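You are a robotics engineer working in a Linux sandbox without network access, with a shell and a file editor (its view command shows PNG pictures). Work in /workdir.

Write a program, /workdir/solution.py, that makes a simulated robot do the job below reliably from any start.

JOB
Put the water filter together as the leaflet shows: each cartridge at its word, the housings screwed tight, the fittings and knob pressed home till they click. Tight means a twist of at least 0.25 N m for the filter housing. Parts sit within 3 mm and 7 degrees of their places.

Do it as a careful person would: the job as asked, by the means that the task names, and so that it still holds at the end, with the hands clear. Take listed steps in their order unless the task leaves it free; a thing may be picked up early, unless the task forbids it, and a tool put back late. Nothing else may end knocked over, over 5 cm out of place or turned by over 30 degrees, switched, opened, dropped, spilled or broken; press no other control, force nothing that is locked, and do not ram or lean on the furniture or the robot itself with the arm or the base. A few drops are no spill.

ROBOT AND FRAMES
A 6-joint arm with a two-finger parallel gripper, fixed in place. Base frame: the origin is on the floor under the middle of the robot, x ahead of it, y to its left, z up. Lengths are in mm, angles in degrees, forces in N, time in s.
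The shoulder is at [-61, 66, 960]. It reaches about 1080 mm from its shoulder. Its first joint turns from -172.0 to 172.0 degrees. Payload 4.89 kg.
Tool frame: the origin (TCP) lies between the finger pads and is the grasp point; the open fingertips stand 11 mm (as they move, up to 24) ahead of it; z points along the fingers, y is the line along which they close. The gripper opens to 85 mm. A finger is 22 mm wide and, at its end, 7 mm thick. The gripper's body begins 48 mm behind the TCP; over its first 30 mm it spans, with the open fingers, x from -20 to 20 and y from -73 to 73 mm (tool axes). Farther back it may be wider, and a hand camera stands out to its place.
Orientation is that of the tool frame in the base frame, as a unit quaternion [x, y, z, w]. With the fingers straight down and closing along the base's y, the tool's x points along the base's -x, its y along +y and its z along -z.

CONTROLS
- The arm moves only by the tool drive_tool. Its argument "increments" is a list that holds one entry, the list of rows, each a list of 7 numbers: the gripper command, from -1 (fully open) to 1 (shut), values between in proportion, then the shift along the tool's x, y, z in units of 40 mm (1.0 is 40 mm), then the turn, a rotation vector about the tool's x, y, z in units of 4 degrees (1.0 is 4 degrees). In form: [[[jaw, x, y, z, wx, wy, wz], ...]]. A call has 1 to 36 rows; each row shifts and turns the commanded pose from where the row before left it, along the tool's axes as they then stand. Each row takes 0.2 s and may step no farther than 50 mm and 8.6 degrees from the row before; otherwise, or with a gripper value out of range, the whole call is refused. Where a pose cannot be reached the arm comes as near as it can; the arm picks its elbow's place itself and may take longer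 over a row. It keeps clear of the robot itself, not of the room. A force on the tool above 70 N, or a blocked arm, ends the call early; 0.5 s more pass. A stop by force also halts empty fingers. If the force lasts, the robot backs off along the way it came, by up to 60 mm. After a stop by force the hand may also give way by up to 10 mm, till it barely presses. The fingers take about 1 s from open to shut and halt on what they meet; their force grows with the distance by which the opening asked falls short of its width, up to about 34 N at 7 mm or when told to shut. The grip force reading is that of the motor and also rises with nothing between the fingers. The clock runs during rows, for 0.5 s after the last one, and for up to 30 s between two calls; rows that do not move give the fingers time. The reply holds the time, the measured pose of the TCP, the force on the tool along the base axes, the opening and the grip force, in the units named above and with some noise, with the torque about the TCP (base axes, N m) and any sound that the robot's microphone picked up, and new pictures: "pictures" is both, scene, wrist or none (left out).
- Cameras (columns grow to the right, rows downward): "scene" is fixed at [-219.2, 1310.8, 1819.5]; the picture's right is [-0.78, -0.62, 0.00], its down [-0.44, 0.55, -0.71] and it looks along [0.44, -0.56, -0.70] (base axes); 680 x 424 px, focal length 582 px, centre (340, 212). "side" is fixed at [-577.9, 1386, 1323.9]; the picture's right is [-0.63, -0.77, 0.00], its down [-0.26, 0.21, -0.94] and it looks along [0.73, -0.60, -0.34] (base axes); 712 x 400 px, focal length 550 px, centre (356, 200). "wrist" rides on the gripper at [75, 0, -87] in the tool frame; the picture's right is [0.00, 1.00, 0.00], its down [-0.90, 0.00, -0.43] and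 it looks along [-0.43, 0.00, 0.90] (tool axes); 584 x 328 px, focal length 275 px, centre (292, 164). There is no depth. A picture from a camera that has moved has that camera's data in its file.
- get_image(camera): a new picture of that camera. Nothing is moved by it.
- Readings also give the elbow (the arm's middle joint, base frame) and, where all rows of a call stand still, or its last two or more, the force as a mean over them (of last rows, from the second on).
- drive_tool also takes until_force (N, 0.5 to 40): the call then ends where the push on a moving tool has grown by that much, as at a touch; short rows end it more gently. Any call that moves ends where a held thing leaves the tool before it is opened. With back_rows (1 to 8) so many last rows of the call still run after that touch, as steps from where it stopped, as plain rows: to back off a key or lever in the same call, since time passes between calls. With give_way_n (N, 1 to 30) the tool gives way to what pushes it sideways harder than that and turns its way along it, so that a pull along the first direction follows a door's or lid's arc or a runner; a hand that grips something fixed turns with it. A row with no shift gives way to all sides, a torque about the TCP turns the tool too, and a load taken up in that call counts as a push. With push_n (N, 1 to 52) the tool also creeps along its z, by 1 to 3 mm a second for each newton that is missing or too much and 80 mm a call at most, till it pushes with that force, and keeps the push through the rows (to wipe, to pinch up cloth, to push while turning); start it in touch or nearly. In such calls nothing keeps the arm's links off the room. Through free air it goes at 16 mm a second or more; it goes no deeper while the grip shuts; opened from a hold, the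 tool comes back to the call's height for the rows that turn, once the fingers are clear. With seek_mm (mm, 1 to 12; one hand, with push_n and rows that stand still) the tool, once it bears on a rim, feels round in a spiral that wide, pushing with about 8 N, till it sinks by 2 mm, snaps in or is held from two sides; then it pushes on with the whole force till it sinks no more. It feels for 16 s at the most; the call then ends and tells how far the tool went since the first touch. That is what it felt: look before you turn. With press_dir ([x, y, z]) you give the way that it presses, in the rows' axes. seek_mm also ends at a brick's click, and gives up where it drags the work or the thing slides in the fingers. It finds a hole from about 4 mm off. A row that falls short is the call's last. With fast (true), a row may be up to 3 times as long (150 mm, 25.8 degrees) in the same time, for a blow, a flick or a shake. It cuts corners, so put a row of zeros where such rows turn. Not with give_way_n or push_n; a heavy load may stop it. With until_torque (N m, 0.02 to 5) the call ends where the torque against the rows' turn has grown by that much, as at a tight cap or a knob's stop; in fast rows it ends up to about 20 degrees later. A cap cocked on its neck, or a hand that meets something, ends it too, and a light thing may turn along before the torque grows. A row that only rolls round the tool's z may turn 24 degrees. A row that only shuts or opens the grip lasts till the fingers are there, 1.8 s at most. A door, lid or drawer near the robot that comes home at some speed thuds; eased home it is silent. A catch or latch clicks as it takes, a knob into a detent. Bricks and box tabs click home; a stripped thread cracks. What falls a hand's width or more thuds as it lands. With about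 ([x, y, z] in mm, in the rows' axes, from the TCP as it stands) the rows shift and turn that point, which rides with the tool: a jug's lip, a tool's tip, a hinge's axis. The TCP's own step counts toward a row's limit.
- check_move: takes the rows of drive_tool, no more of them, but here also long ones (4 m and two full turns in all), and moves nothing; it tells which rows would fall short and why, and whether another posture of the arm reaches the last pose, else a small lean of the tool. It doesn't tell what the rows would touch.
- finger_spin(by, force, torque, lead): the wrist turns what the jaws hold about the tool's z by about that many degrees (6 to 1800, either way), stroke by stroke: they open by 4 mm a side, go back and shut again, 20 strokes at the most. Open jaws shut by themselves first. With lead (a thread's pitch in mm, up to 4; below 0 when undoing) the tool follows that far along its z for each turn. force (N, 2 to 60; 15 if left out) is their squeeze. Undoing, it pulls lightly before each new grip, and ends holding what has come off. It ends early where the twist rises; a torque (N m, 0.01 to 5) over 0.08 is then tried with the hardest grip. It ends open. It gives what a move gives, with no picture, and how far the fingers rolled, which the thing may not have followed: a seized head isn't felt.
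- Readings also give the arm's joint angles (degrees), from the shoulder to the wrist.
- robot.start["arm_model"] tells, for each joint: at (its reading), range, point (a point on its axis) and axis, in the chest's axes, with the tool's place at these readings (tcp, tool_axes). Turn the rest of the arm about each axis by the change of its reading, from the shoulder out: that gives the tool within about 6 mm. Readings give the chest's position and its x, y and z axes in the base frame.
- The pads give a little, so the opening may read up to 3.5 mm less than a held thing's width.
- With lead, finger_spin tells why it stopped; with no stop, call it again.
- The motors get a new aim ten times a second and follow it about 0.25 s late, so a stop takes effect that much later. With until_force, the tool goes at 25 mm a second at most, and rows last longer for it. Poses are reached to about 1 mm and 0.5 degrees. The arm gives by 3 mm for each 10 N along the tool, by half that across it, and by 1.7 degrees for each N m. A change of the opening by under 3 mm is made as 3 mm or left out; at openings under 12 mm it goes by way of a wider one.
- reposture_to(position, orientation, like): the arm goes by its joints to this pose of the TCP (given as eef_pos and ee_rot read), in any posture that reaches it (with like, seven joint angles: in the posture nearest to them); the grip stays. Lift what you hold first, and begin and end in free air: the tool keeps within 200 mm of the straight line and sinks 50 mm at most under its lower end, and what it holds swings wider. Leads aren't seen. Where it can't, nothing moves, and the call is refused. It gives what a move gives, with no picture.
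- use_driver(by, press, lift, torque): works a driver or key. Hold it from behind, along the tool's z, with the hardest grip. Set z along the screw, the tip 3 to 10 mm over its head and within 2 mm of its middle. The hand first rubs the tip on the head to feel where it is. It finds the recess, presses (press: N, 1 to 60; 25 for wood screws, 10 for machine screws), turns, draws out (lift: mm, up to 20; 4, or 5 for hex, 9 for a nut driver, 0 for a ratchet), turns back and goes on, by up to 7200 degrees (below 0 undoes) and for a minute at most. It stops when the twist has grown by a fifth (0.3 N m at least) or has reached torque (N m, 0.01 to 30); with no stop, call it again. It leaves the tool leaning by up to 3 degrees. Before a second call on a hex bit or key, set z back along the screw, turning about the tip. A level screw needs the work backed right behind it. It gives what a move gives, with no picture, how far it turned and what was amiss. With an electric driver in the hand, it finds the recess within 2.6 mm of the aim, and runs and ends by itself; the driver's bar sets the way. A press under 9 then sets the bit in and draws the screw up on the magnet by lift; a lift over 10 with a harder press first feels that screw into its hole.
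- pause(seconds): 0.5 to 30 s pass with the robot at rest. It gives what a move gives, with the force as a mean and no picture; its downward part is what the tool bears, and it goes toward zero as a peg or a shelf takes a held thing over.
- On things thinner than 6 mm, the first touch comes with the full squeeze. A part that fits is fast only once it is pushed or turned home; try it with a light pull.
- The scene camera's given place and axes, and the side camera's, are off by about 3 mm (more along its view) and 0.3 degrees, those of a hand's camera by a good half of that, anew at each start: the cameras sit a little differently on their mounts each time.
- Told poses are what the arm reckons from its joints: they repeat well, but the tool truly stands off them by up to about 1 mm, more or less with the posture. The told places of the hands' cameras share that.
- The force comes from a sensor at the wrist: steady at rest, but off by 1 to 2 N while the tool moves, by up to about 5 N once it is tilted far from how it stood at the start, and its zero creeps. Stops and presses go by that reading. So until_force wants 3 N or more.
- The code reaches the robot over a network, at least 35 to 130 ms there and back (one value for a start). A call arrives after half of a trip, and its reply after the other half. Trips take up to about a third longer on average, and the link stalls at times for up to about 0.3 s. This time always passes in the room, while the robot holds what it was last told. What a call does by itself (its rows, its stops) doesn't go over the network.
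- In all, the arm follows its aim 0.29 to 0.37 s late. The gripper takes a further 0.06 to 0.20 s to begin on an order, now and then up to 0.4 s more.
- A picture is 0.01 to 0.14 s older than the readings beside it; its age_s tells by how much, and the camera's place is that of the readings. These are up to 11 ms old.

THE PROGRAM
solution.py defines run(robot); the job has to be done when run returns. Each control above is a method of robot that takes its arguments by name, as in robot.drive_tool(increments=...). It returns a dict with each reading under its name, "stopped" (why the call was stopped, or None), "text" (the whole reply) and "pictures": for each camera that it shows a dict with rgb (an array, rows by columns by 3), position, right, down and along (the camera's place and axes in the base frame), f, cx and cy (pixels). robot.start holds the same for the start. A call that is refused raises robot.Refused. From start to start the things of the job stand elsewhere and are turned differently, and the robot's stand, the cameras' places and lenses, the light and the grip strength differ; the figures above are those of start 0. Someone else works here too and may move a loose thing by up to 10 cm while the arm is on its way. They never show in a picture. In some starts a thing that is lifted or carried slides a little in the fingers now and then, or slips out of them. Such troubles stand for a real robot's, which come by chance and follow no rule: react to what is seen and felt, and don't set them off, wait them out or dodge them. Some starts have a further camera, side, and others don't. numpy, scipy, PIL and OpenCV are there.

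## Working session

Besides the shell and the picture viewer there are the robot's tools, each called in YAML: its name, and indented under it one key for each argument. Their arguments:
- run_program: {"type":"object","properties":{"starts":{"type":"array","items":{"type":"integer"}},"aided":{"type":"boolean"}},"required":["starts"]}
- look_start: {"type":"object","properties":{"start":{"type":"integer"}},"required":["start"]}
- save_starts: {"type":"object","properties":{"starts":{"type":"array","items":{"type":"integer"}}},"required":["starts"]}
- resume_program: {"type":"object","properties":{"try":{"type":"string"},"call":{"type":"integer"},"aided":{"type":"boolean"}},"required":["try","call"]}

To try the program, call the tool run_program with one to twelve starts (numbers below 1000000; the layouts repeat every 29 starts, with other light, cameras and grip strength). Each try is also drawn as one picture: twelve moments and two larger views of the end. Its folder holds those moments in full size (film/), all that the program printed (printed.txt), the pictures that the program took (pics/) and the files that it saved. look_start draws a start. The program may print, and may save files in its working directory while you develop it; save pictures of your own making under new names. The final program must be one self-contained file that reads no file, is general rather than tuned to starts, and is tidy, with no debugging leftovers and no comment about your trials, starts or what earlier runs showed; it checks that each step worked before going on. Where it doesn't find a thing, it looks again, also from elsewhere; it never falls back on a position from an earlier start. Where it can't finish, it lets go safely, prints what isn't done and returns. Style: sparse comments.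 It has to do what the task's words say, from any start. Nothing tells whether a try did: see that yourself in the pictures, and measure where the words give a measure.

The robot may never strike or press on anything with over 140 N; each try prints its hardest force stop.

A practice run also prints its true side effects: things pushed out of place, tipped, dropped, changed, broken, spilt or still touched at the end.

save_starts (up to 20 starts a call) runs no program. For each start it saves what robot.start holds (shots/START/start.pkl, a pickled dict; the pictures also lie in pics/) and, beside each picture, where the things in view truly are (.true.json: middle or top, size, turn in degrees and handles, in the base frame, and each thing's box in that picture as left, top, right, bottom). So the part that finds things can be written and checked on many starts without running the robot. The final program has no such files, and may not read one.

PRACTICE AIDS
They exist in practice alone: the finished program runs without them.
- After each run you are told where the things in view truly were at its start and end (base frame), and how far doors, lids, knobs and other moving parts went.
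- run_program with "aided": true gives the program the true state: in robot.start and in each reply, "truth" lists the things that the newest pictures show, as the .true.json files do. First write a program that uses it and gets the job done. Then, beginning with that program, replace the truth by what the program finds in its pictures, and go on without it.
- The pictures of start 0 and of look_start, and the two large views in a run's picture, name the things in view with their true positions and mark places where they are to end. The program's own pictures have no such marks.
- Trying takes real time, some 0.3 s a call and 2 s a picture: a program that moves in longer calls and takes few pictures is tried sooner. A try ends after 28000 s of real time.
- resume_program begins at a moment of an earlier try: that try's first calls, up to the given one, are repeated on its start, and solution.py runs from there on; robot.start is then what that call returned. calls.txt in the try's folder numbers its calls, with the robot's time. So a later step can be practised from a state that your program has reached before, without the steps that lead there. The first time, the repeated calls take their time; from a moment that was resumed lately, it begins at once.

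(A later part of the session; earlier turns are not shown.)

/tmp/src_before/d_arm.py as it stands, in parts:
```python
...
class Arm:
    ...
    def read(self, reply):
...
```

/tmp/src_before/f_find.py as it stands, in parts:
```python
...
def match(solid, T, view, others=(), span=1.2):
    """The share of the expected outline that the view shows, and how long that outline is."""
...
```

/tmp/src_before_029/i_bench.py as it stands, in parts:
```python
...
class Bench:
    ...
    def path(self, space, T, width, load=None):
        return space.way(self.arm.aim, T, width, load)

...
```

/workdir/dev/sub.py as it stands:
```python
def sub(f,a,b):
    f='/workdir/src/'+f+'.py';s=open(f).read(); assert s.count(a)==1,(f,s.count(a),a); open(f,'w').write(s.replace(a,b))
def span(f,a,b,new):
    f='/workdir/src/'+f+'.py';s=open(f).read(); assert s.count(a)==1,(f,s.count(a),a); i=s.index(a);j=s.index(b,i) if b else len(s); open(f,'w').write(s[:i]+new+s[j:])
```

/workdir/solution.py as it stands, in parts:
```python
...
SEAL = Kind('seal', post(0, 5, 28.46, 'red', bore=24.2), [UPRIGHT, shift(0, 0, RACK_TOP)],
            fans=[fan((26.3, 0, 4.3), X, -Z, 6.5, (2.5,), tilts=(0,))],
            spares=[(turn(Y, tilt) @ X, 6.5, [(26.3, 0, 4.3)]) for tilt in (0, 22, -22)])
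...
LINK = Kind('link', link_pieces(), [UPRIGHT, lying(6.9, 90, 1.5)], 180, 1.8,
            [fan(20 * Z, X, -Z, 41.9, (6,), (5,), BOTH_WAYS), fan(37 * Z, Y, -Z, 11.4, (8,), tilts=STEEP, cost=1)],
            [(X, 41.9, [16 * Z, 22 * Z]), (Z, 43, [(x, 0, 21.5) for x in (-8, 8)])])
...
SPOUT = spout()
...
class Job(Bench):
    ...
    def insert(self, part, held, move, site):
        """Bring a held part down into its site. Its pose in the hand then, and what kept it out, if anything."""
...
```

View /workdir/runs/043_start1058/film.png

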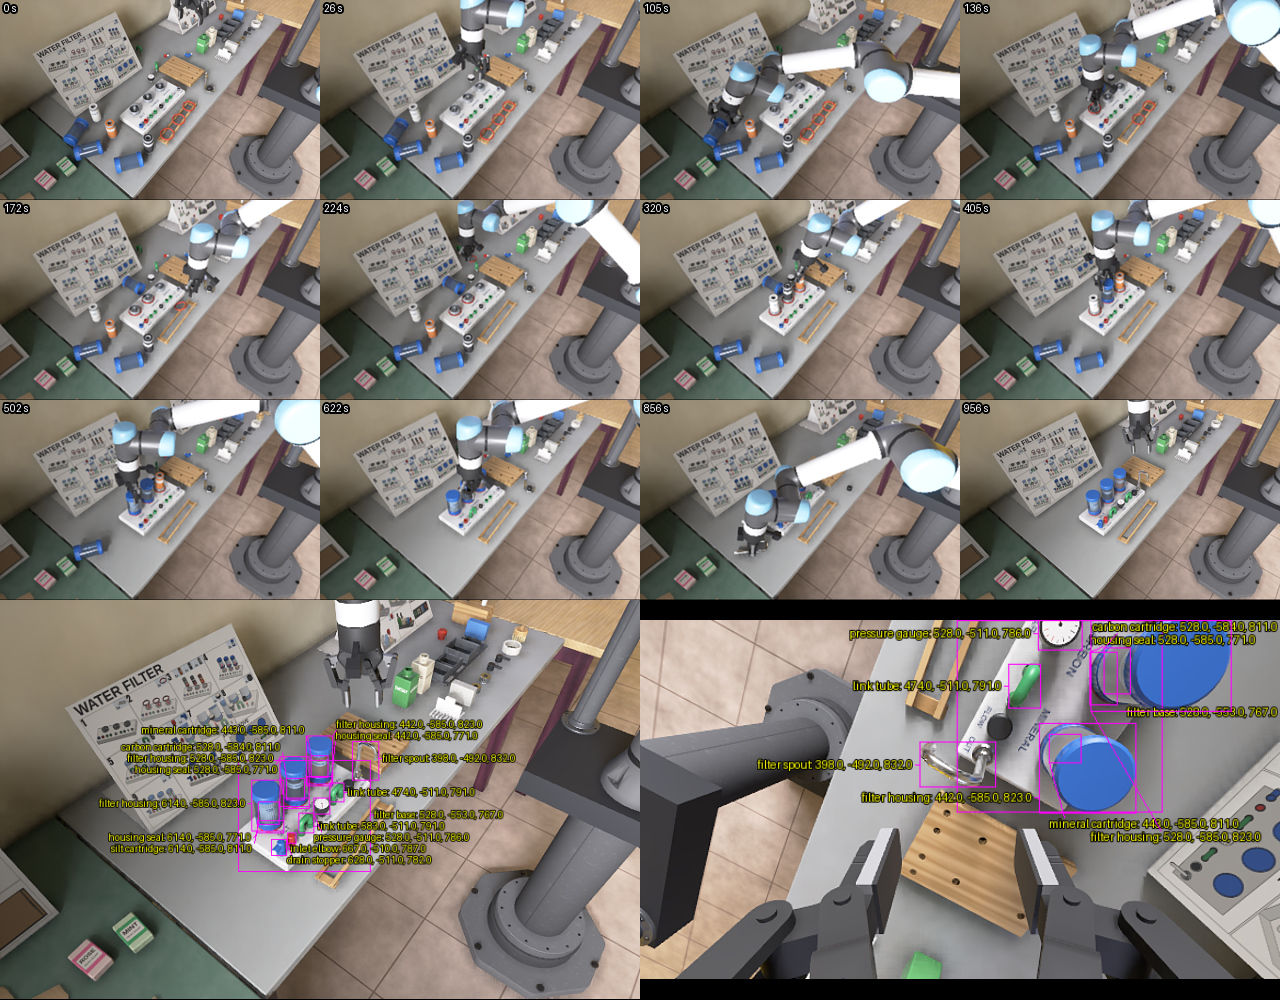

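```bash
cd /workdir; cat src/j_job.py
```

```text
# ---------------------------------------------------------------- the job

SEARCH = ((0, 0), (3, 0), (-3, 0), (0, 2.8), (0, -2.8), (0, 0), (.8, 1.4), (-.8, -1.4), (1.6, 0), (-1.6, 0),
          (-.8, 1.4), (.8, -1.4), (6, 0), (-6, 0), (9, 0), (-9, 0))
TIGHT_TWIST = .3


def pinch(kind, held):
    """The point of the tool's frame about which a held part can pivot between the pads."""
    points = apply(held, kind.points)
    between_pads = points[(np.abs(points[:, 0]) < 11.5) & (np.abs(points[:, 2] - 4) < 20.5)]
    if not len(between_pads):
        return 14 * Z
    spread = np.abs(between_pads[:, 1])
    return between_pads[spread > spread.max() - 1].mean(0) * [1, 0, 1]


def sight_load(kind, held, view):
    """A held part's pose in the tool's frame, as a view shows it; it may have slid between the pads."""
    closing, pivot = view.tool[:3, 1], apply(view.tool, pinch(kind, held))
    ray = unit(pivot - view.eye)
    cross = np.cross(ray, closing)
    firm = weights(np.column_stack([ray, closing, cross]), (60, 20, 4), (4e3, 2e4, 4e3))

    def fitted(T):
        T = fit(kind.solid, T, [view], (2.5, 2, 1.5, 1.5), prior=(T, pivot, firm))
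        share, length = match(kind.solid, T, view)
        return share * min(length, 40) / 40, T

    share, T = fitted(view.tool @ held)
    # A slide along the line of sight doesn't show, so it is taken to be downward.
    way = unit(Z - closing * closing[2])
    way = way if abs(way @ cross) > .45 else cross
    pads = frame(np.column_stack([way, np.cross(closing, way), closing]), pivot)
    turns, play = (np.arange(-20, 21, 1.), (-3, -1.5, 0, 1.5, 3)) if kind.radius > 27 else ((0,), (0,))
    moves, options = slides(pads, np.arange(-14, 14.1, .8), play, turns), []
    for twist in (0, -8, 8, -14, 14, -20, 20) if kind in (LINK, ELBOW) and share < .45 else (0,):
        start = nudge(view.tool @ held, np.r_[0, 0, 0, np.radians(twist) * (view.tool @ held)[:3, 2]], pivot)
        options.append(fitted(fitted(scan(kind.solid, start, [view], moves))[1]))
    slid_share, slid = max(options, key=lambda option: option[0])
    if kind is SPOUT:
        # Its tube looks much the same at any lean towards the camera.
        slid_share -= .007 * apart(slid, T)
    note('load', kind.name, round(share, 2), delta(view.tool @ held, T, view.tool), 'slid', round(slid_share, 2), delta(view.tool @ held, slid, view.tool), 'SLID' * bool(slid_share > max(1.2 * share + .04, .25)))  #dbg
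    if slid_share > max(1.2 * share + .04, .25):
        T = slid
    elif share < .15:
        return held
    return inv(view.tool) @ T


def leanings(T, most):
    """Moves that turn a part a little about its stem and let it lean in its port by up to most degrees."""
    x, y = (a.ravel() for a in np.mgrid[-most:most + .1:.7, -most:most + .1:.7])
    leans = Rotation.from_rotvec(np.column_stack([x, y, 0 * x])[np.hypot(x, y) < most + .3], degrees=True).as_matrix()
    pivot = T @ shift(0, 0, 8)
    return (pivot @ frame(leans)[:, None] @ spin(np.arange(-2, 2.1)) @ inv(pivot)).reshape(-1, 4, 4)


@functools.cache
def presses(kind):
    """Tool poses in a part's frame that bear on it from above."""
    if kind is SPOUT:
        corner = shift(11, 0, -tip_reach(8.8))
        grips = [(spin(way) @ frame(turn(Y, tilt) @ DOWN, (-1.5, 0, 32.1)) @ corner, 8.8, 0)
                 for way in (-30, -15, 0, 15, 30, 45, 60, 120, 150, 180) for tilt in (45, 52, 60)]
        return Grips([grip for grip in grips if takes(kind.solid, moved(grip[0], 2 * Z), grip[1])], kind.turns)
    grips = fan(kind.points[:, 2].max() * Z, Y, -Z, 50.5 if kind is SEAL else 0, (.5,), tilts=(0,))
    return Grips([(S @ G, *rest) for S in spin(np.arange(0, 180, 15)) for G, *rest in grips], kind.turns)


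class Job(Bench):
    def __init__(self, robot):
        super().__init__(robot)
        self.steps, self.extent = leaflet_steps(), None

    def misfit(self, part, site):
        """How a part stands off its site: sideways, upward, tilted and turned."""
        T = inv(self.base.T @ site.home) @ part.T
        repeat = 360 if part.kind.marked else part.kind.repeat
        turned = wrap(heading(T[:3, 0]) * 360 / repeat) * repeat / 360 if repeat else 0
        return np.hypot(*T[:2, 3]), T[2, 3], angle(T[:3, 2], Z), turned

    def sits(self, part, site):
        aside, above, tilt, turned = self.misfit(part, site)
        high = {SEAL: 19, HOUSING: 3.5}.get(part.kind, 4.5 if part.kind in CARTRIDGES else 8)
        return (aside < 4 and above < high and tilt < (20 if part.kind in (SEAL, SPOUT) else 10)
                and abs(turned) < (20 if part.kind is SPOUT else 4.5))

    def on_base(self, part):
        x, y, z = apply(inv(self.base.T) @ part.T, part.kind.points).T
        return np.any((np.abs(x) < 142) & (np.abs(y) < 64) & (z > DECK - 3))

    def planner(self, part, *without):
        return Planner(self.space(part, *without), part, self.extent)

    def fail(self, pose):
        self.failures.append(pose)
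        raise Changed

    def shut_in(self, part):
        """Whether a far part would be out of reach over what is fitted by the time that its turn comes."""
        if np.linalg.norm((part.place - HUB)[:2]) < 900:
            return False
        sites = [site for step in self.steps for site in step]
        last = max(i for i, site in enumerate(sites) if site.kind is part.kind)
        things = [thing for thing in self.things() if not thing.kind.fans]
        things += [Thing(site.kind, self.base.T @ site.home) for site in sites[:last]]
        space = Space(self.frame, stamped(self.strange, self.frame, things))
        return Holds(space, part.kind.grips, part.T, PICK).costs.min() > 16

    def hinders(self, part, site):
        """Whether a part has to be laid on free bench before a site's turn goes on."""
        wanted = [other for other in self.loose if other.kind is site.kind]
        leans = not part.rests and not part.laid and (not wanted or any(part.meets(other, -6) for other in wanted))
        if part.kind is site.kind:
            return leans and not part.site
        return leans or self.on_base(part)

    def covers(self, part, site):
        foot = np.hypot(*site.kind.points[site.kind.points[:, 2] < 13, :2].T).max()
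        points = apply(inv(self.base.T) @ part.T, part.kind.points)
        over = np.linalg.norm(points[:, :2] - site.home[:2, 3], axis=1) < foot + 1
        return part.kind.fans and np.any(over & (points[:, 2] > DECK - 3))

    def clear_away(self, part):
        """An action that takes a part to free bench, or rolls it towards a place where it can be taken; or None."""
        planner = self.planner(part)
        move = planner.rescue()
        if not (move and move.firm) and part.rolls < 3 and (stroke := planner.roll()):
            return functools.partial(self.roll, part, *stroke)
        return move and functools.partial(self.carry, part, move)

    def choose(self, site):
        """The next thing to do for a site, or None."""
        for part in self.loose:
            if part.kind.fans and (self.hinders(part, site) or self.shut_in(part)):
                if action := self.clear_away(part):
                    return action
        if not any(part.kind is site.kind for part in self.loose) and not self.seek(site.kind):
            raise Stuck(f'no {site.kind.name} was found')
        covering = {part for part in self.loose if self.covers(part, site)}
        parts = [part for part in self.loose if part.kind is site.kind and covering <= {part}]
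        parts.sort(key=lambda part: (
            not self.on_base(part), np.linalg.norm(part.place - apply(self.base.T, site.home[:3, 3]))))
        for part in parts:
            if move := self.planner(part).home(site, self.base.T):
                return functools.partial(self.carry, part, move, site)
        for part in parts:
            if not part.laid and (move := self.planner(part).rescue()) and move.firm:
                return functools.partial(self.carry, part, move)
        for part, other in itertools.product(parts, self.loose):
            gap = np.linalg.norm(other.place - part.place) - other.kind.radius - part.kind.radius
            if other is not part and other.kind.fans and gap < 70:
                freed = self.planner(part, other)
                if freed.home(site, self.base.T) or not part.laid and freed.aside():
                    if action := self.clear_away(other):
                        return action
        return next(filter(None, (self.clear_away(part) for part in parts if not part.laid)), None)

    def sight_loose(self, part, views, pose):
        """Refit a part to views on the way to a tool pose at it, and give up the plan if it isn't where it was."""
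        planned = Thing(part.kind, part.T)
        if part.site is None:
            self.confirm(part, views)
        else:
            self.still_seated(part, part.site, views[-1])
        if part.kind.marked and (T := read_dial(part.T, views[-1])) is not None:
            part.T = T
        if part.strayed and part.kind in CARTRIDGES and label_is_low(part.T, views[-1], screens(self.things(), part)):
            note('END FOR END')  #dbg
            part.T = part.T @ part.kind.end_for_end
        if np.linalg.norm(part.place - planned.place) > 4 or apart(part.T, planned.T) > 7:
            part.surprises += 1
            if part.surprises > 2:
                self.fail(pose)
            raise Changed

    def roll(self, part, pose, way):
        """Roll a part over the bench under the shut fingertips."""
        arm, offset = self.arm, pose[:3, 3] - part.place
        view = self.travel(self.space(), backed(pose, 60), 0)
        if view is None:
            self.fail(pose)
        self.sight_loose(part, [view], pose)
        for stroke in range(ROLLS):
            touch = frame(pose[:3, :3], part.place + offset + stroke * way)
            arm.line(moved(touch, 9 * Z), 8)
            arm.line(moved(touch, -5 * Z), 2, loaded=True, until_force=4)
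            note('roll', part.kind.name, way, np.round(arm.pose[:3, 3] - touch[:3, 3], 1), arm.stopped, arm.force)  #dbg
            end = moved(arm.aim, 2 * way)
            arm.follow([*between(arm.aim, end, 2.5), end, end, *between(end, moved(end, 12 * Z), 3)], loaded=True)
        arm.line(backed(arm.aim, 60), 12)
        part.rolls += 1
        self.lose(part, part.place + ROLLS * way)

    def pick(self, part, move):
        """Grip a part; its pose in the tool's frame."""
        arm, kind = self.arm, part.kind
        space, near = self.space(), standoff(kind, move.hold, move.width)
        views = []
        for back in (near + 60, near):
            pose = backed(part.T @ move.hold, back)
            if back > near and not space.free(pose, move.gape, SNUG)[0]:
                continue
            if views:
                arm.line(pose, 20, look=True)
            views.append(self.view() if views else self.travel(space, pose, move.gape))
            if views[-1] is None:
                self.fail(part.T @ move.hold)
            self.sight_loose(part, views[-1:] if part.rests else views, part.T @ move.hold)
        pose = part.T @ move.hold
        arm.line(pose, 5, until_force=6)
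        short = np.linalg.norm(arm.pose[:3, 3] - pose[:3, 3])
        if short < 3.5:
            if arm.stopped:
                arm.line(moved(arm.aim, 1.2 * Z))
            arm.grip(0, look=True, loaded=True)
        note('pick', kind.name, 'short', round(short, 1), arm.stopped, 'opening', arm.opening, move.width, 'F', arm.force)  #dbg
        if short >= 3.5 or not -4.5 < arm.opening - move.width < 3.5:
            arm.grip(move.gape)
            arm.line(backed(arm.aim, near), 10)
            self.failures.append(pose)
            self.lose(part, part.place)
        view, held, part.site = self.view(), inv(arm.pose) @ part.T, None
        part.doubts = part.surprises = 0
        held[1, 3] = inv(move.hold)[1, 3]
        T = view.tool @ held
        prior = level(T, apply(view.tool, 14 * Z), max(part.slack, .1))
        prior[2][:] += weights(np.eye(3), (5, 5, 5), (3e3, 3e3, 3e3))
        others = screens(self.things(part), part)
        seen = fit(kind.solid, T, [view], (3, 2.5, 2, 1.5, 1.5), others, prior)
        share = support(Thing(kind, seen), [view], others)
        note('held', round(share, 2), delta(T, seen, view.tool))  #dbg
        return inv(view.tool) @ seen if share > .25 else held

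    def slipped(self, width):
        """Whether the part has left the hand, and so may have knocked others about."""
        gone = self.arm.opening < width - 4.5 or 'left the tool' in (self.arm.stopped or '')
        if gone: note('dropped', self.arm.stopped, self.arm.opening, self.arm.heard)  #dbg
        self.disturbed = self.disturbed or gone
        return gone

    def carrying(self, part, width):
        """Make sure that the part is still in the hand."""
        if self.slipped(width):
            near, part.laid = self.arm.pose[:3, 3], False
            self.arm.grip(max(width + 10, 30))
            self.lose(part, near)

    def bring(self, part, held, width, target):
        """Carry the part to the pose target; a view from there, or None if there is no way."""
        space, pose = self.space(part), target @ inv(held)
        path = space.way(self.arm.aim, pose, width, apply(held, part.kind.solid.skin(7)))
        if path is None or not space.free(pose, width, TIGHT)[0]:
            return None
        arrived = self.arm.follow(path, look=True)
        self.carrying(part, width)
        note('bring', arrived, len(path), self.arm.stopped, self.arm.opening)  #dbg
        return self.view() if arrived else None

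    def lower(self, pose):
        """Go down to a pose, or till something is touched."""
        arm = self.arm
        slow = moved(pose, 18 * Z)
        steps = [*between(arm.aim, slow, 5)] if arm.aim[2, 3] > slow[2, 3] else []
        arm.follow(steps + [*between(steps[-1] if steps else arm.aim, pose, 2.2)], loaded=True, until_force=5.5)

    def let_go(self, part, held, width):
        """Open, draw back, and take a view of the part."""
        arm = self.arm
        width = max(arm.opening, width) + 6.5
        arm.grip(width, loaded=True)
        near = standoff(part.kind, inv(held), width)
        far = backed(arm.aim, near + 50)
        steps = [arm.aim, *between(arm.aim, backed(arm.aim, near), 9)]
        if self.space(part).free(far, width, SNUG)[0]:
            steps += [*between(steps[-1], far, 25)]
        arm.follow(steps, look=True)
        return self.view()

    def lay(self, part, held, width, target, site=None):
        """Put a held part down on the bench, or back into the site from which it was taken."""
        view = self.bring(part, held, width, moved(target, 15 * Z))
        if view:
            held = sight_load(part.kind, held, view)
            self.lower(moved(target, -2 * Z) @ inv(held))
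        else:
            self.lower(moved(self.arm.aim, (TABLE - self.arm.aim[2, 3]) * Z))
        self.carrying(part, width)
< truncated lines 293-325 >
..., here = self.arm, self.arm.aim
        arm.follow([here] * 3, loaded=True)
        free = arm.force
        arm.follow([moved(here, 2 * way)] * 4, loaded=True)
        push = (free - arm.force) @ way
        note('hemmed', round(push, 1))  #dbg
        arm.follow([here], loaded=True)
        return push > 1.2

    def insert(self, part, held, move, site):
        """Bring a held part down into its site. Its pose in the hand then, and what kept it out, if anything."""
        arm, kind, width = self.arm, part.kind, move.width
        local, spot = inv(self.base.T) @ move.target, site.home[:3, 3]
        view = self.bring(part, held, width, moved(move.target, (site.mouth + 14) * Z))
        if view is None:
            return held, 'no room'
        for along, aside in SEARCH:
            held = sight_load(kind, held, view)
            base = self.sight_base(view, spot, [(kind.solid, view.tool @ held)])
            if base is None:
                return held, 'base moved'
            home = base @ local @ inv(held)
            if not self.space(part).free(moved(home, (site.drop + 3) * Z), width + 5, TIGHT, 0)[0]:
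                return held, 'no room'
            sideways = unit(home[:3, 1] * [1, 1, 0])
            offset = aside * sideways + along * np.cross(sideways, Z)
            home = moved(home, offset)
            note('insert', kind.name, along, aside)  #dbg
            arm.line(moved(home, (site.mouth + 6) * Z), 10)
            # This far out, a stem may sink as deep beside its port as in it.
            beside = abs(along) > 5 and site.mouth < 13
            if self.enter(width, home, site) and (not beside or self.slipped(width) or self.hemmed_in(unit(offset))):
                return held, None
            fell_short, lift = arm.fell_short, max(home[2, 3] + site.mouth + 9 - arm.aim[2, 3], 7)
            arm.line(moved(arm.aim, lift * Z), 6, look=True, loaded=True)
            if fell_short:
                return held, 'no room'
            view = self.view()
        return held, 'blocked'

    def sight_seated(self, part, site, views, widely=False):
        """Refit a part that should be in its site; whether it shows there. widely: however it leans or is turned."""
        kind, others = part.kind, screens(self.things(part), part)
        base = self.sight_base(views[-1], site.home[:3, 3], [(kind.solid, part.T)])
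        base = self.base.T if base is None else base
        T = frame(turn(Z, heading(part.T[:3, 0])), apply(base, site.home[:3, 3]))
        if kind is SPOUT:
            starts = [(S, leanings(S, 17.5 if widely else 7)) for S in moved(T, Z) @ spin(np.arange(-16, 17, 4))]
        else:
            lifts = moved(np.eye(4), np.outer(np.arange(-1, min(site.mouth, 18), .7), Z))
            turns = np.arange(0, 360, 6) if widely else np.arange(-18, 19, 6) if kind is ELBOW else [0]
            starts = [(S, lifts) for S in T @ spin(turns)]
        firm = weights(np.eye(3), (40, 40, 40 if kind is SPOUT else 3), (1e4, 1e4, 30))
        fits = []
        for T, moves in starts:
            T = scan(kind.solid, T, views, moves, others)
            T = fit(kind.solid, T, views, (3, 2.5, 2, 1.5, 1.5), others, (T, T[:3, 3], firm))
            fits.append((support(Thing(kind, T), views, others), T))
        share, T = max(fits, key=lambda option: option[0])
        if kind.marked and (dial := read_dial(T, views[-1])) is not None:
            T = dial
        note('seated', kind.name, round(share, 2), len(views), np.round(self.misfit(Thing(kind, self.base.T @ inv(base) @ T), site), 1))  #dbg
        if share < .42 and kind.repeat == 360 and not widely:
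            return len(views) > 1 and self.sight_seated(part, site, views, True)
        if share < (.3 if widely else .23):
            return False
        part.T, part.slack, part.site = self.base.T @ inv(base) @ T, 1, site
        return True

    def check_seated(self, part, site, view):
        """Make sure that a part stands in its site. One view doesn't tell the spout's lean from its turn."""
        if part.kind is not SPOUT and self.sight_seated(part, site, [view]):
            return
        views = [view] * (part.kind is SPOUT) + self.look_round(part.place, 170 + part.kind.radius)
        if views and self.sight_base(views[-1], site.home[:3, 3]) is None:
            part.site, self.disturbed = site, True
            self.refind_base(self.look_round(self.base.place, 380))
            views = self.look_round(part.place, 170 + part.kind.radius)
        if not views or not self.sight_seated(part, site, views):
            self.lose(part, part.place)

    def still_seated(self, part, site, view):
        """Refit a part that was seen in its site, and look again if it no longer shows there."""
        if part.kind is SPOUT:
            before = self.base.T
            self.sight_base(view, site.home[:3, 3], [(SPOUT.solid, part.T)])
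            part.T = self.base.T @ inv(before) @ part.T
            shown = support(part, [view], screens(self.things(), part), 3) > .2
        else:
            shown = self.sight_seated(part, site, [view])
        if not shown and not part.doubts:
            part.doubts = 1
            self.check_seated(part, site, view)
            raise Changed

    def push(self, pose, forces):
        """Bear down from about a pose, harder each time, till something clicks. Whether it did."""
        arm = self.arm
        arm.heard.clear()
        for force in forces:
            arm.line(moved(pose, -(force / 2.4 + 6) * Z), 1.5, loaded=True, until_force=force)
            note('press', force, np.round(arm.pose[:3, 3] - pose[:3, 3], 1), arm.stopped, arm.force, arm.heard)  #dbg
            if arm.heard:
                return 'pop' not in arm.heard[-1]
        return False

    def carry(self, part, move, site=None):
        note('CARRY', part.kind.name, self.local(part.T), 'to', self.local(move.target), 'seated' if move.seated else 'aside', 'cost', round(move.cost, 1), 'gape', move.gape, 'tilts', np.round([angle((T @ move.hold)[:3, 2], -Z) for T in (part.T, move.target)]))  #dbg
        former_site, held = part.site, self.pick(part, move)
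        origin = self.arm.pose @ held
        if not move.seated:
            self.lay(part, held, move.width, move.target)
            return
        held, hitch = self.insert(part, held, move, site)
        if not hitch:
            part.T = self.arm.pose @ held
            part.T = moved(part.T, -self.misfit(part, site)[1] * Z)
            self.check_seated(part, site, self.let_go(part, held, move.width))
            return
        note('HITCH', hitch)  #dbg
        self.failures.append(move.target @ move.hold)
        self.disturbed = self.disturbed or hitch != 'no room'
        self.lay(part, held, move.width, origin, former_site)
        if hitch == 'blocked' and (part.kind is HOUSING or part.kind is KNOB and part.strayed):
            # The two ends of these look alike, so it may have been taken the wrong way round.
            part.T = part.T @ part.kind.end_for_end

    def press(self, part, site, forces):
        """Bear on a part from above; whether it clicked or, for a seal, was felt to lie on the deck.

        The spout is held by its tube and set straight first.
        """
        arm, kind, grips = self.arm, part.kind, presses(part.kind)
        spare, turned = (12, self.misfit(part, site)[3]) if kind is SPOUT else (0, 0)
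        space, home = self.space(part), self.base.T @ site.home
        tiers = [(margins, spare, dislike) for margins, _, dislike in PLACE]
        holds = Holds(space, grips, home @ spin(turned), tiers)
        costs = holds.costs + .1 * effort(arm.aim, holds.poses)
        if turned:
            costs += Holds(space, grips, home, tiers).costs
        if not np.isfinite(costs.min()):
            raise Stuck(f'there is no room to press the {kind.name}')
        pose, width = holds.poses[costs.argmin()], grips.widths[0]
        view = self.travel(self.space(), backed(pose, 65), width + spare)
        if view is None:
            self.fail(pose)
        self.still_seated(part, site, view)
        if not self.sits(part, site):
            raise Changed
        pose, home = self.base.T @ site.home @ inv(home) @ pose, self.base.T @ site.home
        lift = (max(self.misfit(part, site)[1], 0) + 5) * Z
        if kind is SPOUT:
            along_pads = unit(np.cross(pose[:3, 1], Z))
            lean = along_pads * (along_pads @ (apply(part.T, 38 * Z) - apply(home, 38 * Z)))
            arm.line(moved(pose, lift + lean), 5, until_force=6)
            arm.grip(0, loaded=True)
            pose, part.T = home @ spin(-turned) @ inv(home) @ pose, home
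        arm.line(moved(pose, lift), 20, loaded=kind is SPOUT)
        felt = self.push(pose, forces) or kind is SEAL and arm.pose[2, 3] - pose[2, 3] < 3.4
        above = moved(pose, lift)
        gape = width + spare + 10 * (kind is SEAL)
        arm.follow([gape, *between(arm.aim, above, 6), *between(above, backed(above, 60), 12)], look=True)
        self.check_seated(part, site, self.view())
        return felt

    def screw(self, part, site):
        """Turn a housing down its neck, stroke by stroke, till it is tight."""
        arm, width = self.arm, HOUSING.grips.widths[0]

        def pose(turned):
            top = apply(self.base.T @ site.home, (97.5 - 21 + tip_reach(width) - min(turned / 180, 6)) * Z)
            return frame(turn(Z, Posture(frame(DOWN, top)).angles[0] + 160) @ DOWN, top)

        def stroke(degrees, step, **options):
            rows = max(int(np.ceil(abs(degrees) / step)), 1)
            arm.follow([*(arm.aim @ spin(np.arange(1, rows + 1) * degrees / rows))], **options)

        view = self.travel(self.space(), backed(pose(0), 40), width + 14)
        if view is None:
            raise Changed
        self.still_seated(part, site, view)
        if not self.sits(part, site):
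            raise Changed
        turned, tight = 0, False
        while not tight and turned < 1600:
            arm.line(pose(turned), 5, until_force=8)
            arm.follow([0, backed(arm.aim, -1.2)], loaded=True)
            zero, start = arm.moment[2], Posture(arm.pose).angles[3]
            if abs(arm.opening - width) > 4:
                break
            quick = np.clip(900 - turned, 0, 320)
            if quick:
                stroke(quick, 23, loaded=True, until_torque=.16)
            if not arm.stopped and quick < 320:
                stroke(320 - quick, 4, loaded=True, until_torque=TIGHT_TWIST)
            tight = bool(arm.stopped)
            if tight:
                note('stopped', arm.stopped, round(start - Posture(arm.pose).angles[3]), round(arm.moment[2] - zero, 2), arm.force, arm.heard)  #dbg
                for _ in range(12):
                    if arm.moment[2] - zero > TIGHT_TWIST + .04 or Posture(arm.aim).angles[3] < -166:
                        break
                    stroke(3, 3, loaded=True)
                tight = arm.moment[2] - zero > TIGHT_TWIST
            done = start - Posture(arm.pose).angles[3]
            turned += done
            note('stroke', round(turned), round(arm.moment[2] - zero, 2), arm.force, arm.opening, arm.heard)  #dbg
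            arm.grip(width + 11, loaded=True)
            if not tight:
                stroke(-done, 23)
        arm.grip(width + 11)
        arm.line(backed(arm.aim, 70), 15, look=True)
        site.home = moved(site.home, -6 * Z)
        self.check_seated(part, site, self.view())
        if not tight:
            site.home = moved(site.home, 6 * Z)
        return tight

    def finish(self, part, site):
        """Whether a part that sits in its site is now home."""
        if part.kind is HOUSING:
            return self.screw(part, site)
        if part.kind is SEAL and (self.misfit(part, site)[1] > 2.5 or self.misfit(part, site)[2] > 5):
            if self.press(part, site, (7,)) and self.sits(part, site):
                return True
        elif part.kind is LINK:
            self.press(part, site, (34,))
        elif part.kind is not SEAL and part.kind not in CARTRIDGES and not site.clicked:
            site.clicked = self.press(part, site, (26, 34, 40))
            site.presses += 1
            if not site.clicked and site.presses < 3:
                return False
        _, above, tilt, turned = self.misfit(part, site)
        return above < 3 and tilt < 7 and abs(turned) < 6

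    def work_on(self, sites):
        """One move or one finishing touch for a step's open sites. False if there is none to make."""
        if self.disturbed:
            self.review()
        for site in sites:
            for part in self.loose:
                if part.kind is site.kind and self.sits(part, site):
                    if self.finish(part, site):
                        self.loose.remove(part)
                        self.fitted.append(site)
                        note('DONE', site.kind.name, self.arm.reply['t'])  #dbg
                        checkpoint(self)  #dbg
                    return True
        for site in sites:
            if action := self.choose(site):
                action()
                return True
        return False

    def do_step(self, step):
        standstills = 0
        for _ in range(10 * len(step) + 6):
            sites = [site for site in step if site not in self.fitted]
            if not sites:
                return
            if self.arm.reply['t'] > LIMIT: raise Stuck('time')  #dbg
            with contextlib.suppress(Changed):
                if not self.work_on(sites):
                    standstills += 1
                    if standstills > 2:
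                        raise Stuck(f'the {sites[0].kind.name} lies where it cannot be gripped')
                    self.failures.clear()
                    self.review(.04 * standstills)
        if any(site not in self.fitted for site in step):
            raise Stuck(f'the {sites[0].kind.name} did not go home')

    def assemble(self):
        if self.base is not None: self.survey = lambda: None  #dbg
        self.survey()
        checkpoint(self)  #dbg
        if STOP_AFTER_SURVEY: return  #dbg
        self.extent = footing(self.things())
        for step in self.steps:
            self.do_step(step)

    def withdraw(self):
        """Set down whatever is still in the hand, and lift the hand clear."""
        arm = self.arm
        if arm.jaws == 0 and arm.opening > 3:
            arm.line(moved(arm.aim, (TABLE - arm.aim[2, 3]) * Z), 4, loaded=True, until_force=5)
            arm.grip(arm.opening + 10)
        arm.line(moved(arm.aim, max(TABLE + 260 - arm.aim[2, 3], 20) * Z), 25)


def run(robot):
    job = Job(robot)
    restore(job)  #dbg
    try:
        job.assemble()
    except (Stuck, robot.Refused, ValueError) as reason:
        print('Stopped:', reason)
    job.withdraw()
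    left = [site.kind.name for step in job.steps for site in step if site not in job.fitted]
    print('Not done: ' + ', '.join(left) if left else 'The water filter is assembled.')
```

```bash
cd /workdir; ls runs/043_start1058 | head -20; python - <<'E'
import glob,re,collections
out=collections.defaultdict(list)
for d in sorted(glob.glob('runs/039_*')+glob.glob('runs/04[0-3]_*')):
    try: L=open(d+'/log.txt').read().split('\n')
    except: continue
    seq=collections.defaultdict(list)
    for l in L:
        m=re.match(r'seated (elbow|gauge|link|spout) \S+ \d \[(.*)\]',l)
        if m: seq[m[1]].append(float(m[2].split()[-1]))
        m=re.match(r'DONE (elbow|gauge|link|spout)',l)
        if m: out[m[1]].append((d[-4:],seq[m[1]][-3:])); seq[m[1]]=[]
for k,v in out.items():
    print(k,[x for x in v if max(map(abs,x[1][-2 if k=='spout' else 0:][-1 if k=='spout' else 0:]))>2.4], len(v))
E
sed -n 290,328p src/j_job.py
```

```text
calls.txt
film
film.png
log.txt
pics
printed.txt
solution.py
state00.pkl
state01.pkl
state02.pkl
state03.pkl
state04.pkl
state05.pkl
state06.pkl
state07.pkl
state08.pkl
state09.pkl
state10.pkl
state11.pkl
state12.pkl
link [('1021', [-1.2, -3.7, -3.6]), ('1025', [-1.3, -3.6, -3.2])] 72
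elbow [('1009', [-0.5, -2.6, -2.5]), ('1011', [-1.5, -3.2, -2.0]), ('1013', [-1.2, -2.7, -2.1]), ('1017', [1.5, 1.6, 2.5]), ('1024', [-1.0, -2.7, -2.7]), ('1028', [-2.5, -2.8, -2.8]), ('1029', [3.8, 3.3, 2.1]), ('1031', [2.5, 0.6, 1.1]), ('1047', [0.6, -0.1, 2.9]), ('1058', [3.0, 3.0, 1.2]), ('1058', [3.5, 4.1, 4.0]), ('1087', [3.0, 1.9, 1.3])] 35
gauge [('1010', [3.3, 3.1, 3.3]), ('1036', [2.6, 2.1, 1.5])] 35
spout [] 34
        else:
            self.lower(moved(self.arm.aim, (TABLE - self.arm.aim[2, 3]) * Z))
        self.carrying(part, width)
        part.T = self.arm.pose @ held
        part.T = moved(part.T, (target[2, 3] - part.T[2, 3]) * Z * bool(view))
        view = self.let_go(part, held, width)
        if site:
            self.check_seated(part, site, view)
            return
        resting, part.doubts, part.laid = at_rest(part, self.frame), 0, True
        if not resting:
            self.lose(part, part.place)
        part.T, part.slack = resting.T, resting.slack
        self.confirm(part, [view])

    def enter(self, width, home, site):
        """Lower a held part towards the tool pose home, feeling its way down a chamfer. Whether it went in or fell."""
        arm, free = self.arm, self.arm.force
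        for _ in range(5):
            self.lower(moved(home, (site.drop - 3.5) * Z))
            height = arm.pose[2, 3] - home[2, 3]
            if self.slipped(width) or height < site.drop + 3.5:
                note('in', round(height, 1), arm.stopped, arm.force - free, arm.heard)  #dbg
                return True
            arm.follow([moved(arm.aim, -3.2 * Z)] * 3, loaded=True)
            push, sunk = (arm.force - free) * [1, 1, 0], height - (arm.pose[2, 3] - home[2, 3])
            note('feel', round(height, 1), 'sunk', round(sunk, 1), arm.force - free)  #dbg
            if np.linalg.norm(push) < (1.1 if height < site.mouth - 2 else 2) and sunk < 1:
                break
            home = moved(home, unit(push) * min(np.linalg.norm(push) / 2.6, 1.1))
            arm.line(moved(home, (height - sunk - 1) * Z), loaded=True)
        return False

    def hemmed_in(self, way):
        """Whether the held part meets something on a small move to one side."""
        arm, here = self.arm, self.arm.aim
        arm.follow([here] * 3, loaded=True)
        free = arm.force
        arm.follow([moved(here, 2 * way)] * 4, loaded=True)
```

```bash
cd /workdir/dev; cat > /tmp/e.py <<'E'
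import sys; sys.path.insert(0,'/workdir/dev')
from sub import sub
sub('j_job','''        return (aside < 4 and above < high and tilt < (20 if part.kind in (SEAL, SPOUT) else 10)
                and abs(turned) < (20 if part.kind is SPOUT else 4.5))
''','''        play = {SPOUT: 20, LINK: 4.5}.get(part.kind, 3.4 if site.placings < 4 and not site.presses else 4.5)
        return aside < 4 and above < high and tilt < (20 if part.kind in (SEAL, SPOUT) else 10) and abs(turned) < play
''')
sub('j_job','''        if not hitch:
            part.T = self.arm.pose @ held
''','''        if not hitch:
            site.placings += 1
            part.T = self.arm.pose @ held
''')
sub('e_parts','self.presses, self.clicked = 0, False','self.placings, self.presses, self.clicked = 0, 0, False')
E
python /tmp/e.py; ./final.sh; cp ../solution.py /tmp/final1.py; grep -n "#" ../solution.py | head -60; head -30 ../solution.py
```

```text
unused def __len__
undefined set()
2603 solution.py
14:# ---------------------------------------------------------------- geometry
83:# ---------------------------------------------------------------- solid models
220:# ---------------------------------------------------------------- the hand
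323:# ---------------------------------------------------------------- pictures
502:# ---------------------------------------------------------------- fitting models to pictures
557:        # Black parts are glossy, and mirror some of what is around them.
593:# ---------------------------------------------------------------- the arm
723:                # Open fingers have only come off something that they touched.
746:# ---------------------------------------------------------------- the kit
747:# The base's frame has its origin on the bench, x from IN to OUT and y from the ports to the necks.
748:# A part's frame has its origin at the end that goes in, and lines up with the base's when it is home.
987:# ---------------------------------------------------------------- finding things
1286:# ---------------------------------------------------------------- free space
1515:# ---------------------------------------------------------------- planning grips
1732:# ---------------------------------------------------------------- keeping track of the bench
2007:# ---------------------------------------------------------------- the job
2037:    # A slide along the line of sight doesn't show, so it is taken to be downward.
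2048:        # Its tube looks much the same at any lean towards the camera.
2347:            # This far out, a stem may sink as deep beside its port as in it.
2439:            # The two ends of these look alike, so it may have been taken the wrong way round.
import contextlib
import functools
import itertools

import cv2
import numpy as np
from scipy import linalg, ndimage
from scipy.spatial import ConvexHull
from scipy.spatial.transform import Rotation

X, Y, Z = np.eye(3)


# ---------------------------------------------------------------- geometry

def unit(v):
    v = np.asarray(v, float)
    return v / np.maximum(np.linalg.norm(v, axis=-1, keepdims=True), 1e-9)


def turn(axis, degrees):
    return Rotation.from_rotvec(np.multiply.outer(np.radians(degrees), axis)).as_matrix()


def frame(rot=np.eye(3), pos=(0, 0, 0)):
    shape = np.broadcast_shapes(np.shape(rot)[:-2], np.shape(pos)[:-1])
    T = np.zeros(shape + (4, 4))
    T[..., :3, :3], T[..., :3, 3], T[..., 3, 3] = rot, pos, 1
    return T
```

run_program:
  starts: [2000,2001,2002,2003,2004,2005]

```text
start 2000: the program ran to its end; ended at 889 s after 327 calls; force stops 0; side effects: none; picture: runs/044_start2000/film.png
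truly, at the start (base frame, mm): filter base middle [502.0, -516.0, 767.0], turned -177.0 degrees; housing seal middle [638.0, -385.0, 755.0], turned -179.0 degrees; silt cartridge middle [690.0, -653.0, 783.0], turned 148.0 degrees; housing seal middle [550.0, -387.0, 755.0], turned -179.0 degrees; carbon cartridge middle [718.0, -375.0, 783.0], turned 163.0 degrees; housing seal middle [462.0, -389.0, 755.0], turned -179.0 degrees; mineral cartridge middle [703.0, -499.0, 783.0], turned 175.0 degrees; link tube middle [303.0, -674.0, 763.0], turned 127.0 degrees; link tube middle [144.0, -484.0, 763.0], turned 11.0 degrees; filter housing middle [818.0, -397.0, 789.0], turned 170.0 degrees; filter housing middle [802.0, -494.0, 768.0], turned -155.0 degrees; filter housing middle [817.0, -638.0, 768.0], turned -104.0 degrees; inlet elbow middle [345.0, -362.0, 748.0], turned -57.0 degrees; drain stopper middle [568.0, -666.0, 748.0], turned -15.0 degrees; pressure gauge middle [263.0, -334.0, 758.0], turned -175.0 degrees; filter spout middle [147.0, -377.0, 749.0], turned -25.0 degrees
truly, at the end (base frame, mm): filter base middle [501.0, -516.0, 767.0], turned -177.0 degrees; housing seal middle [418.0, -553.0, 771.0], turned 138.0 degrees; silt cartridge middle [588.0, -544.0, 811.0], turned 133.0 degrees; housing seal middle [589.0, -543.0, 771.0], turned -176.0 degrees; carbon cartridge middle [503.0, -549.0, 811.0], turned 133.0 degrees; housing seal middle [503.0, -548.0, 771.0], turned -172.0 degrees; mineral cartridge middle [417.0, -553.0, 811.0], turned 130.0 degrees; link tube middle [552.0, -472.0, 791.0], turned -177.0 degrees; link tube middle [445.0, -477.0, 791.0], turned 3.0 degrees; filter housing middle [417.0, -553.0, 823.0], turned 119.0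 degrees; filter housing middle [503.0, -548.0, 823.0], turned 128.0 degrees; filter housing middle [589.0, -544.0, 823.0], turned 101.0 degrees; inlet elbow middle [637.0, -468.0, 787.0], turned -177.0 degrees; drain stopper middle [599.0, -470.0, 782.0], turned 97.0 degrees; pressure gauge middle [499.0, -475.0, 786.0], turned -177.0 degrees; filter spout middle [367.0, -462.0, 832.0], turned -177.0 degrees
The water filter is assembled.

start 2001: the program ran to its end; ended at 873 s after 313 calls; force stops 0; side effects: none; picture: runs/044_start2001/film.png
truly, at the start (base frame, mm): filter base middle [416.0, 556.0, 767.0], turned -91.0 degrees; housing seal middle [283.0, 648.0, 755.0], turned -90.0 degrees; silt cartridge middle [501.0, 748.0, 783.0], turned -12.0 degrees; housing seal middle [283.0, 560.0, 755.0], turned -90.0 degrees; carbon cartridge middle [259.0, 729.0, 783.0], turned 12.0 degrees; housing seal middle [283.0, 472.0, 755.0], turned -90.0 degrees; mineral cartridge middle [425.0, 746.0, 783.0], turned -101.0 degrees; link tube middle [550.0, 570.0, 763.0], turned 7.0 degrees; link tube middle [546.0, 442.0, 763.0], turned -20.0 degrees; filter housing middle [280.0, 848.0, 768.0], turned 126.0 degrees; filter housing middle [406.0, 868.0, 768.0], turned -74.0 degrees; filter housing middle [537.0, 866.0, 768.0], turned 50.0 degrees; inlet elbow middle [560.0, 162.0, 748.0], turned 125.0 degrees; drain stopper middle [555.0, 509.0, 748.0], turned 143.0 degrees; pressure gauge middle [545.0, 645.0, 758.0], turned 11.0 degrees; filter spout middle [331.0, 311.0, 749.0], turned -128.0 degrees
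truly, at the end (base frame, mm): filter base middle [416.0, 556.0, 767.0], turned -91.0 degrees; housing seal middle [449.0, 641.0, 771.0], turned -109.0 degrees; silt cartridge middle [450.0, 642.0, 811.0], turned 18.0 degrees; housing seal middle [449.0, 556.0, 771.0], turned -61.0 degrees; carbon cartridge middle [448.0, 556.0, 811.0], turned 27.0 degrees; housing seal middle [447.0, 470.0, 771.0], turned -73.0 degrees; mineral cartridge middle [447.0, 470.0, 811.0], turned -86.0 degrees; link tube middle [375.0, 610.0, 791.0], turned -91.0 degrees; link tube middle [373.0, 502.0, 791.0], turned -91.0 degrees; filter housing middle [449.0, 642.0, 823.0], turned 173.0 degrees; filter housing middle [447.0, 470.0, 823.0], turned -170.0 degrees; filter housing middle [448.0, 556.0, 823.0], turned -52.0 degrees; inlet elbow middle [376.0, 696.0, 787.0], turned -91.0 degrees; drain stopper middle [375.0, 657.0, 782.0], turned -101.0 degrees; pressure gauge middle [374.0, 557.0, 786.0], turned -90.0 degrees; filter spout middle [353.0, 426.0, 832.0], turned -91.0 degrees
The water filter is assembled.

start 2002: the program ran to its end; ended at 836 s after 306 calls; force stops 0; side effects: none; picture: runs/044_start2002/film.png
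truly, at the start (base frame, mm): filter base middle [478.0, -464.0, 767.0], turned -178.0 degrees; housing seal middle [507.0, -328.0, 755.0], turned 177.0 degrees; silt cartridge middle [555.0, -626.0, 783.0], turned -133.0 degrees; housing seal middle [419.0, -324.0, 755.0], turned 177.0 degrees; carbon cartridge middle [663.0, -307.0, 783.0], turned 41.0 degrees; housing seal middle [332.0, -319.0, 755.0], turned 177.0 degrees; mineral cartridge middle [665.0, -480.0, 783.0], turned -180.0 degrees; link tube middle [76.0, -426.0, 763.0], turned 72.0 degrees; link tube middle [169.0, -293.0, 763.0], turned -159.0 degrees; filter housing middle [774.0, -331.0, 789.0], turned 175.0 degrees; filter housing middle [751.0, -436.0, 768.0], turned 177.0 degrees; filter housing middle [702.0, -604.0, 768.0], turned 0.0 degrees; inlet elbow middle [142.0, -359.0, 748.0], turned 82.0 degrees; drain stopper middle [360.0, -586.0, 748.0], turned 60.0 degrees; pressure gauge middle [131.0, -678.0, 758.0], turned -116.0 degrees; filter spout middle [59.0, -621.0, 749.0], turned 56.0 degrees
truly, at the end (base frame, mm): filter base middle [478.0, -465.0, 767.0], turned -178.0 degrees; housing seal middle [564.0, -494.0, 771.0], turned 176.0 degrees; silt cartridge middle [565.0, -494.0, 811.0], turned -103.0 degrees; housing seal middle [478.0, -498.0, 771.0], turned -155.0 degrees; carbon cartridge middle [479.0, -497.0, 811.0], turned 56.0 degrees; housing seal middle [393.0, -501.0, 771.0], turned -169.0 degrees; mineral cartridge middle [393.0, -501.0, 811.0], turned 180.0 degrees; link tube middle [421.0, -426.0, 791.0], turned -178.0 degrees; link tube middle [531.0, -421.0, 791.0], turned 2.0 degrees; filter housing middle [393.0, -501.0, 823.0], turned 154.0 degrees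; filter housing middle [565.0, -494.0, 823.0], turned 97.0 degrees; filter housing middle [479.0, -497.0, 823.0], turned -93.0 degrees; inlet elbow middle [614.0, -418.0, 787.0], turned -177.0 degrees; drain stopper middle [576.0, -419.0, 782.0], turned 82.0 degrees; pressure gauge middle [476.0, -423.0, 786.0], turned -177.0 degrees; filter spout middle [345.0, -410.0, 832.0], turned -179.0 degrees
The water filter is assembled.

start 2003: the program ran to its end; ended at 862 s after 313 calls; force stops 0; side effects: none; picture: runs/044_start2003/film.png
truly, at the start (base frame, mm): filter base middle [427.0, 560.0, 767.0], turned -90.0 degrees; housing seal middle [264.0, 629.0, 755.0], turned -86.0 degrees; silt cartridge middle [557.0, 642.0, 783.0], turned -57.0 degrees; housing seal middle [270.0, 541.0, 755.0], turned -86.0 degrees; carbon cartridge middle [290.0, 741.0, 783.0], turned -121.0 degrees; housing seal middle [276.0, 453.0, 755.0], turned -86.0 degrees; mineral cartridge middle [494.0, 774.0, 783.0], turned -61.0 degrees; link tube middle [571.0, 488.0, 763.0], turned -27.0 degrees; link tube middle [438.0, 193.0, 763.0], turned 87.0 degrees; filter housing middle [343.0, 859.0, 789.0], turned -110.0 degrees; filter housing middle [472.0, 875.0, 789.0], turned -97.0 degrees; filter housing middle [551.0, 865.0, 768.0], turned 89.0 degrees; inlet elbow middle [573.0, 169.0, 748.0], turned -59.0 degrees; drain stopper middle [331.0, 439.0, 748.0], turned -87.0 degrees; pressure gauge middle [601.0, 288.0, 758.0], turned 43.0 degrees; filter spout middle [301.0, 227.0, 749.0], turned -71.0 degrees
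truly, at the end (base frame, mm): filter base middle [426.0, 560.0, 767.0], turned -90.0 degrees; housing seal middle [458.0, 645.0, 771.0], turned -106.0 degrees; silt cartridge middle [458.0, 646.0, 811.0], turned -27.0 degrees; housing seal middle [458.0, 560.0, 771.0], turned -74.0 degrees; carbon cartridge middle [457.0, 560.0, 811.0], turned -106.0 degrees; housing seal middle [459.0, 474.0, 771.0], turned -71.0 degrees; mineral cartridge middle [458.0, 474.0, 811.0], turned -61.0 degrees; link tube middle [383.0, 613.0, 791.0], turned -90.0 degrees; link tube middle [384.0, 505.0, 791.0], turned -90.0 degrees; filter housing middle [458.0, 474.0, 823.0], turned -130.0 degrees; filter housing middle [458.0, 560.0, 823.0], turned -103.0 degrees; filter housing middle [458.0, 646.0, 823.0], turned 174.0 degrees; inlet elbow middle [384.0, 698.0, 787.0], turned -91.0 degrees; drain stopper middle [384.0, 660.0, 782.0], turned 171.0 degrees; pressure gauge middle [384.0, 560.0, 786.0], turned -89.0 degrees; filter spout middle [365.0, 429.0, 832.0], turned -90.0 degrees
The water filter is assembled.

start 2004: the program ran to its end; ended at 1189 s after 478 calls; force stops 0; side effects: none; picture: runs/044_start2004/film.png
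truly, at the start (base frame, mm): filter base middle [469.0, -458.0, 767.0], turned -179.0 degrees; housing seal middle [565.0, -318.0, 755.0], turned 175.0 degrees; silt cartridge middle [545.0, -589.0, 783.0], turned -106.0 degrees; housing seal middle [478.0, -311.0, 755.0], turned 175.0 degrees; carbon cartridge middle [659.0, -353.0, 783.0], turned -69.0 degrees; housing seal middle [390.0, -304.0, 755.0], turned 175.0 degrees; mineral cartridge middle [669.0, -437.0, 783.0], turned 9.0 degrees; link tube middle [104.0, -305.0, 763.0], turned -150.0 degrees; link tube middle [81.0, -410.0, 763.0], turned 119.0 degrees; filter housing middle [762.0, -355.0, 768.0], turned -170.0 degrees; filter housing middle [775.0, -476.0, 768.0], turned -109.0 degrees; filter housing middle [754.0, -672.0, 768.0], turned 141.0 degrees; inlet elbow middle [218.0, -373.0, 748.0], turned 29.0 degrees; drain stopper middle [427.0, -618.0, 748.0], turned -35.0 degrees; pressure gauge middle [297.0, -335.0, 758.0], turned -38.0 degrees; filter spout middle [84.0, -534.0, 749.0], turned 52.0 degrees
truly, at the end (base frame, mm): filter base middle [469.0, -459.0, 767.0], turned -179.0 degrees; housing seal middle [555.0, -489.0, 771.0], turned 159.0 degrees; silt cartridge middle [556.0, -490.0, 811.0], turned -76.0 degrees; housing seal middle [469.0, -492.0, 771.0], turned -157.0 degrees; carbon cartridge middle [470.0, -492.0, 811.0], turned -54.0 degrees; housing seal middle [384.0, -493.0, 771.0], turned -168.0 degrees; mineral cartridge middle [384.0, -492.0, 811.0], turned 6.0 degrees; link tube middle [523.0, -416.0, 791.0], turned 1.0 degrees; link tube middle [414.0, -418.0, 791.0], turned -179.0 degrees; filter housing middle [556.0, -490.0, 823.0], turned 71.0 degrees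; filter housing middle [470.0, -491.0, 823.0], turned 81.0 degrees; filter housing middle [384.0, -493.0, 823.0], turned 108.0 degrees; inlet elbow middle [607.0, -415.0, 787.0], turned -180.0 degrees; drain stopper middle [569.0, -416.0, 782.0], turned 28.0 degrees; pressure gauge middle [469.0, -417.0, 786.0], turned -179.0 degrees; filter spout middle [337.0, -400.0, 832.0], turned -178.0 degrees
The water filter is assembled.

start 2005: the program ran to its end; ended at 1008 s after 361 calls; force stops 0; side effects: none; picture: runs/044_start2005/film.png
truly, at the start (base frame, mm): filter base middle [410.0, 394.0, 767.0], turned -92.0 degrees; housing seal middle [283.0, 498.0, 755.0], turned -90.0 degrees; silt cartridge middle [579.0, 617.0, 783.0], turned -114.0 degrees; housing seal middle [283.0, 410.0, 755.0], turned -90.0 degrees; carbon cartridge middle [293.0, 619.0, 783.0], turned -84.0 degrees; housing seal middle [283.0, 322.0, 755.0], turned -90.0 degrees; mineral cartridge middle [426.0, 600.0, 783.0], turned -54.0 degrees; link tube middle [590.0, 139.0, 763.0], turned 92.0 degrees; link tube middle [545.0, 391.0, 763.0], turned 173.0 degrees; filter housing middle [330.0, 705.0, 768.0], turned -91.0 degrees; filter housing middle [410.0, 723.0, 789.0], turned -103.0 degrees; filter housing middle [527.0, 743.0, 768.0], turned 68.0 degrees; inlet elbow middle [215.0, 328.0, 748.0], turned -2.0 degrees; drain stopper middle [357.0, 53.0, 748.0], turned 66.0 degrees; pressure gauge middle [572.0, 501.0, 758.0], turned 106.0 degrees; filter spout middle [550.0, 261.0, 749.0], turned 98.0 degrees
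truly, at the end (base frame, mm): filter base middle [410.0, 393.0, 767.0], turned -92.0 degrees; housing seal middle [445.0, 478.0, 771.0], turned -109.0 degrees; silt cartridge middle [446.0, 478.0, 811.0], turned -84.0 degrees; housing seal middle [443.0, 391.0, 771.0], turned -74.0 degrees; carbon cartridge middle [442.0, 392.0, 811.0], turned -88.0 degrees; housing seal middle [439.0, 305.0, 771.0], turned -92.0 degrees; mineral cartridge middle [439.0, 306.0, 811.0], turned -54.0 degrees; link tube middle [366.0, 341.0, 791.0], turned 88.0 degrees; link tube middle [370.0, 448.0, 791.0], turned -92.0 degrees; filter housing middle [442.0, 392.0, 823.0], turned -16.0 degrees; filter housing middle [446.0, 478.0, 823.0], turned -97.0 degrees; filter housing middle [439.0, 306.0, 823.0], turned -42.0 degrees; inlet elbow middle [374.0, 533.0, 787.0], turned -95.0 degrees; drain stopper middle [373.0, 495.0, 782.0], turned 54.0 degrees; pressure gauge middle [368.0, 395.0, 786.0], turned -92.0 degrees; filter spout middle [344.0, 265.0, 832.0], turned -93.0 degrees
The water filter is assembled.
```

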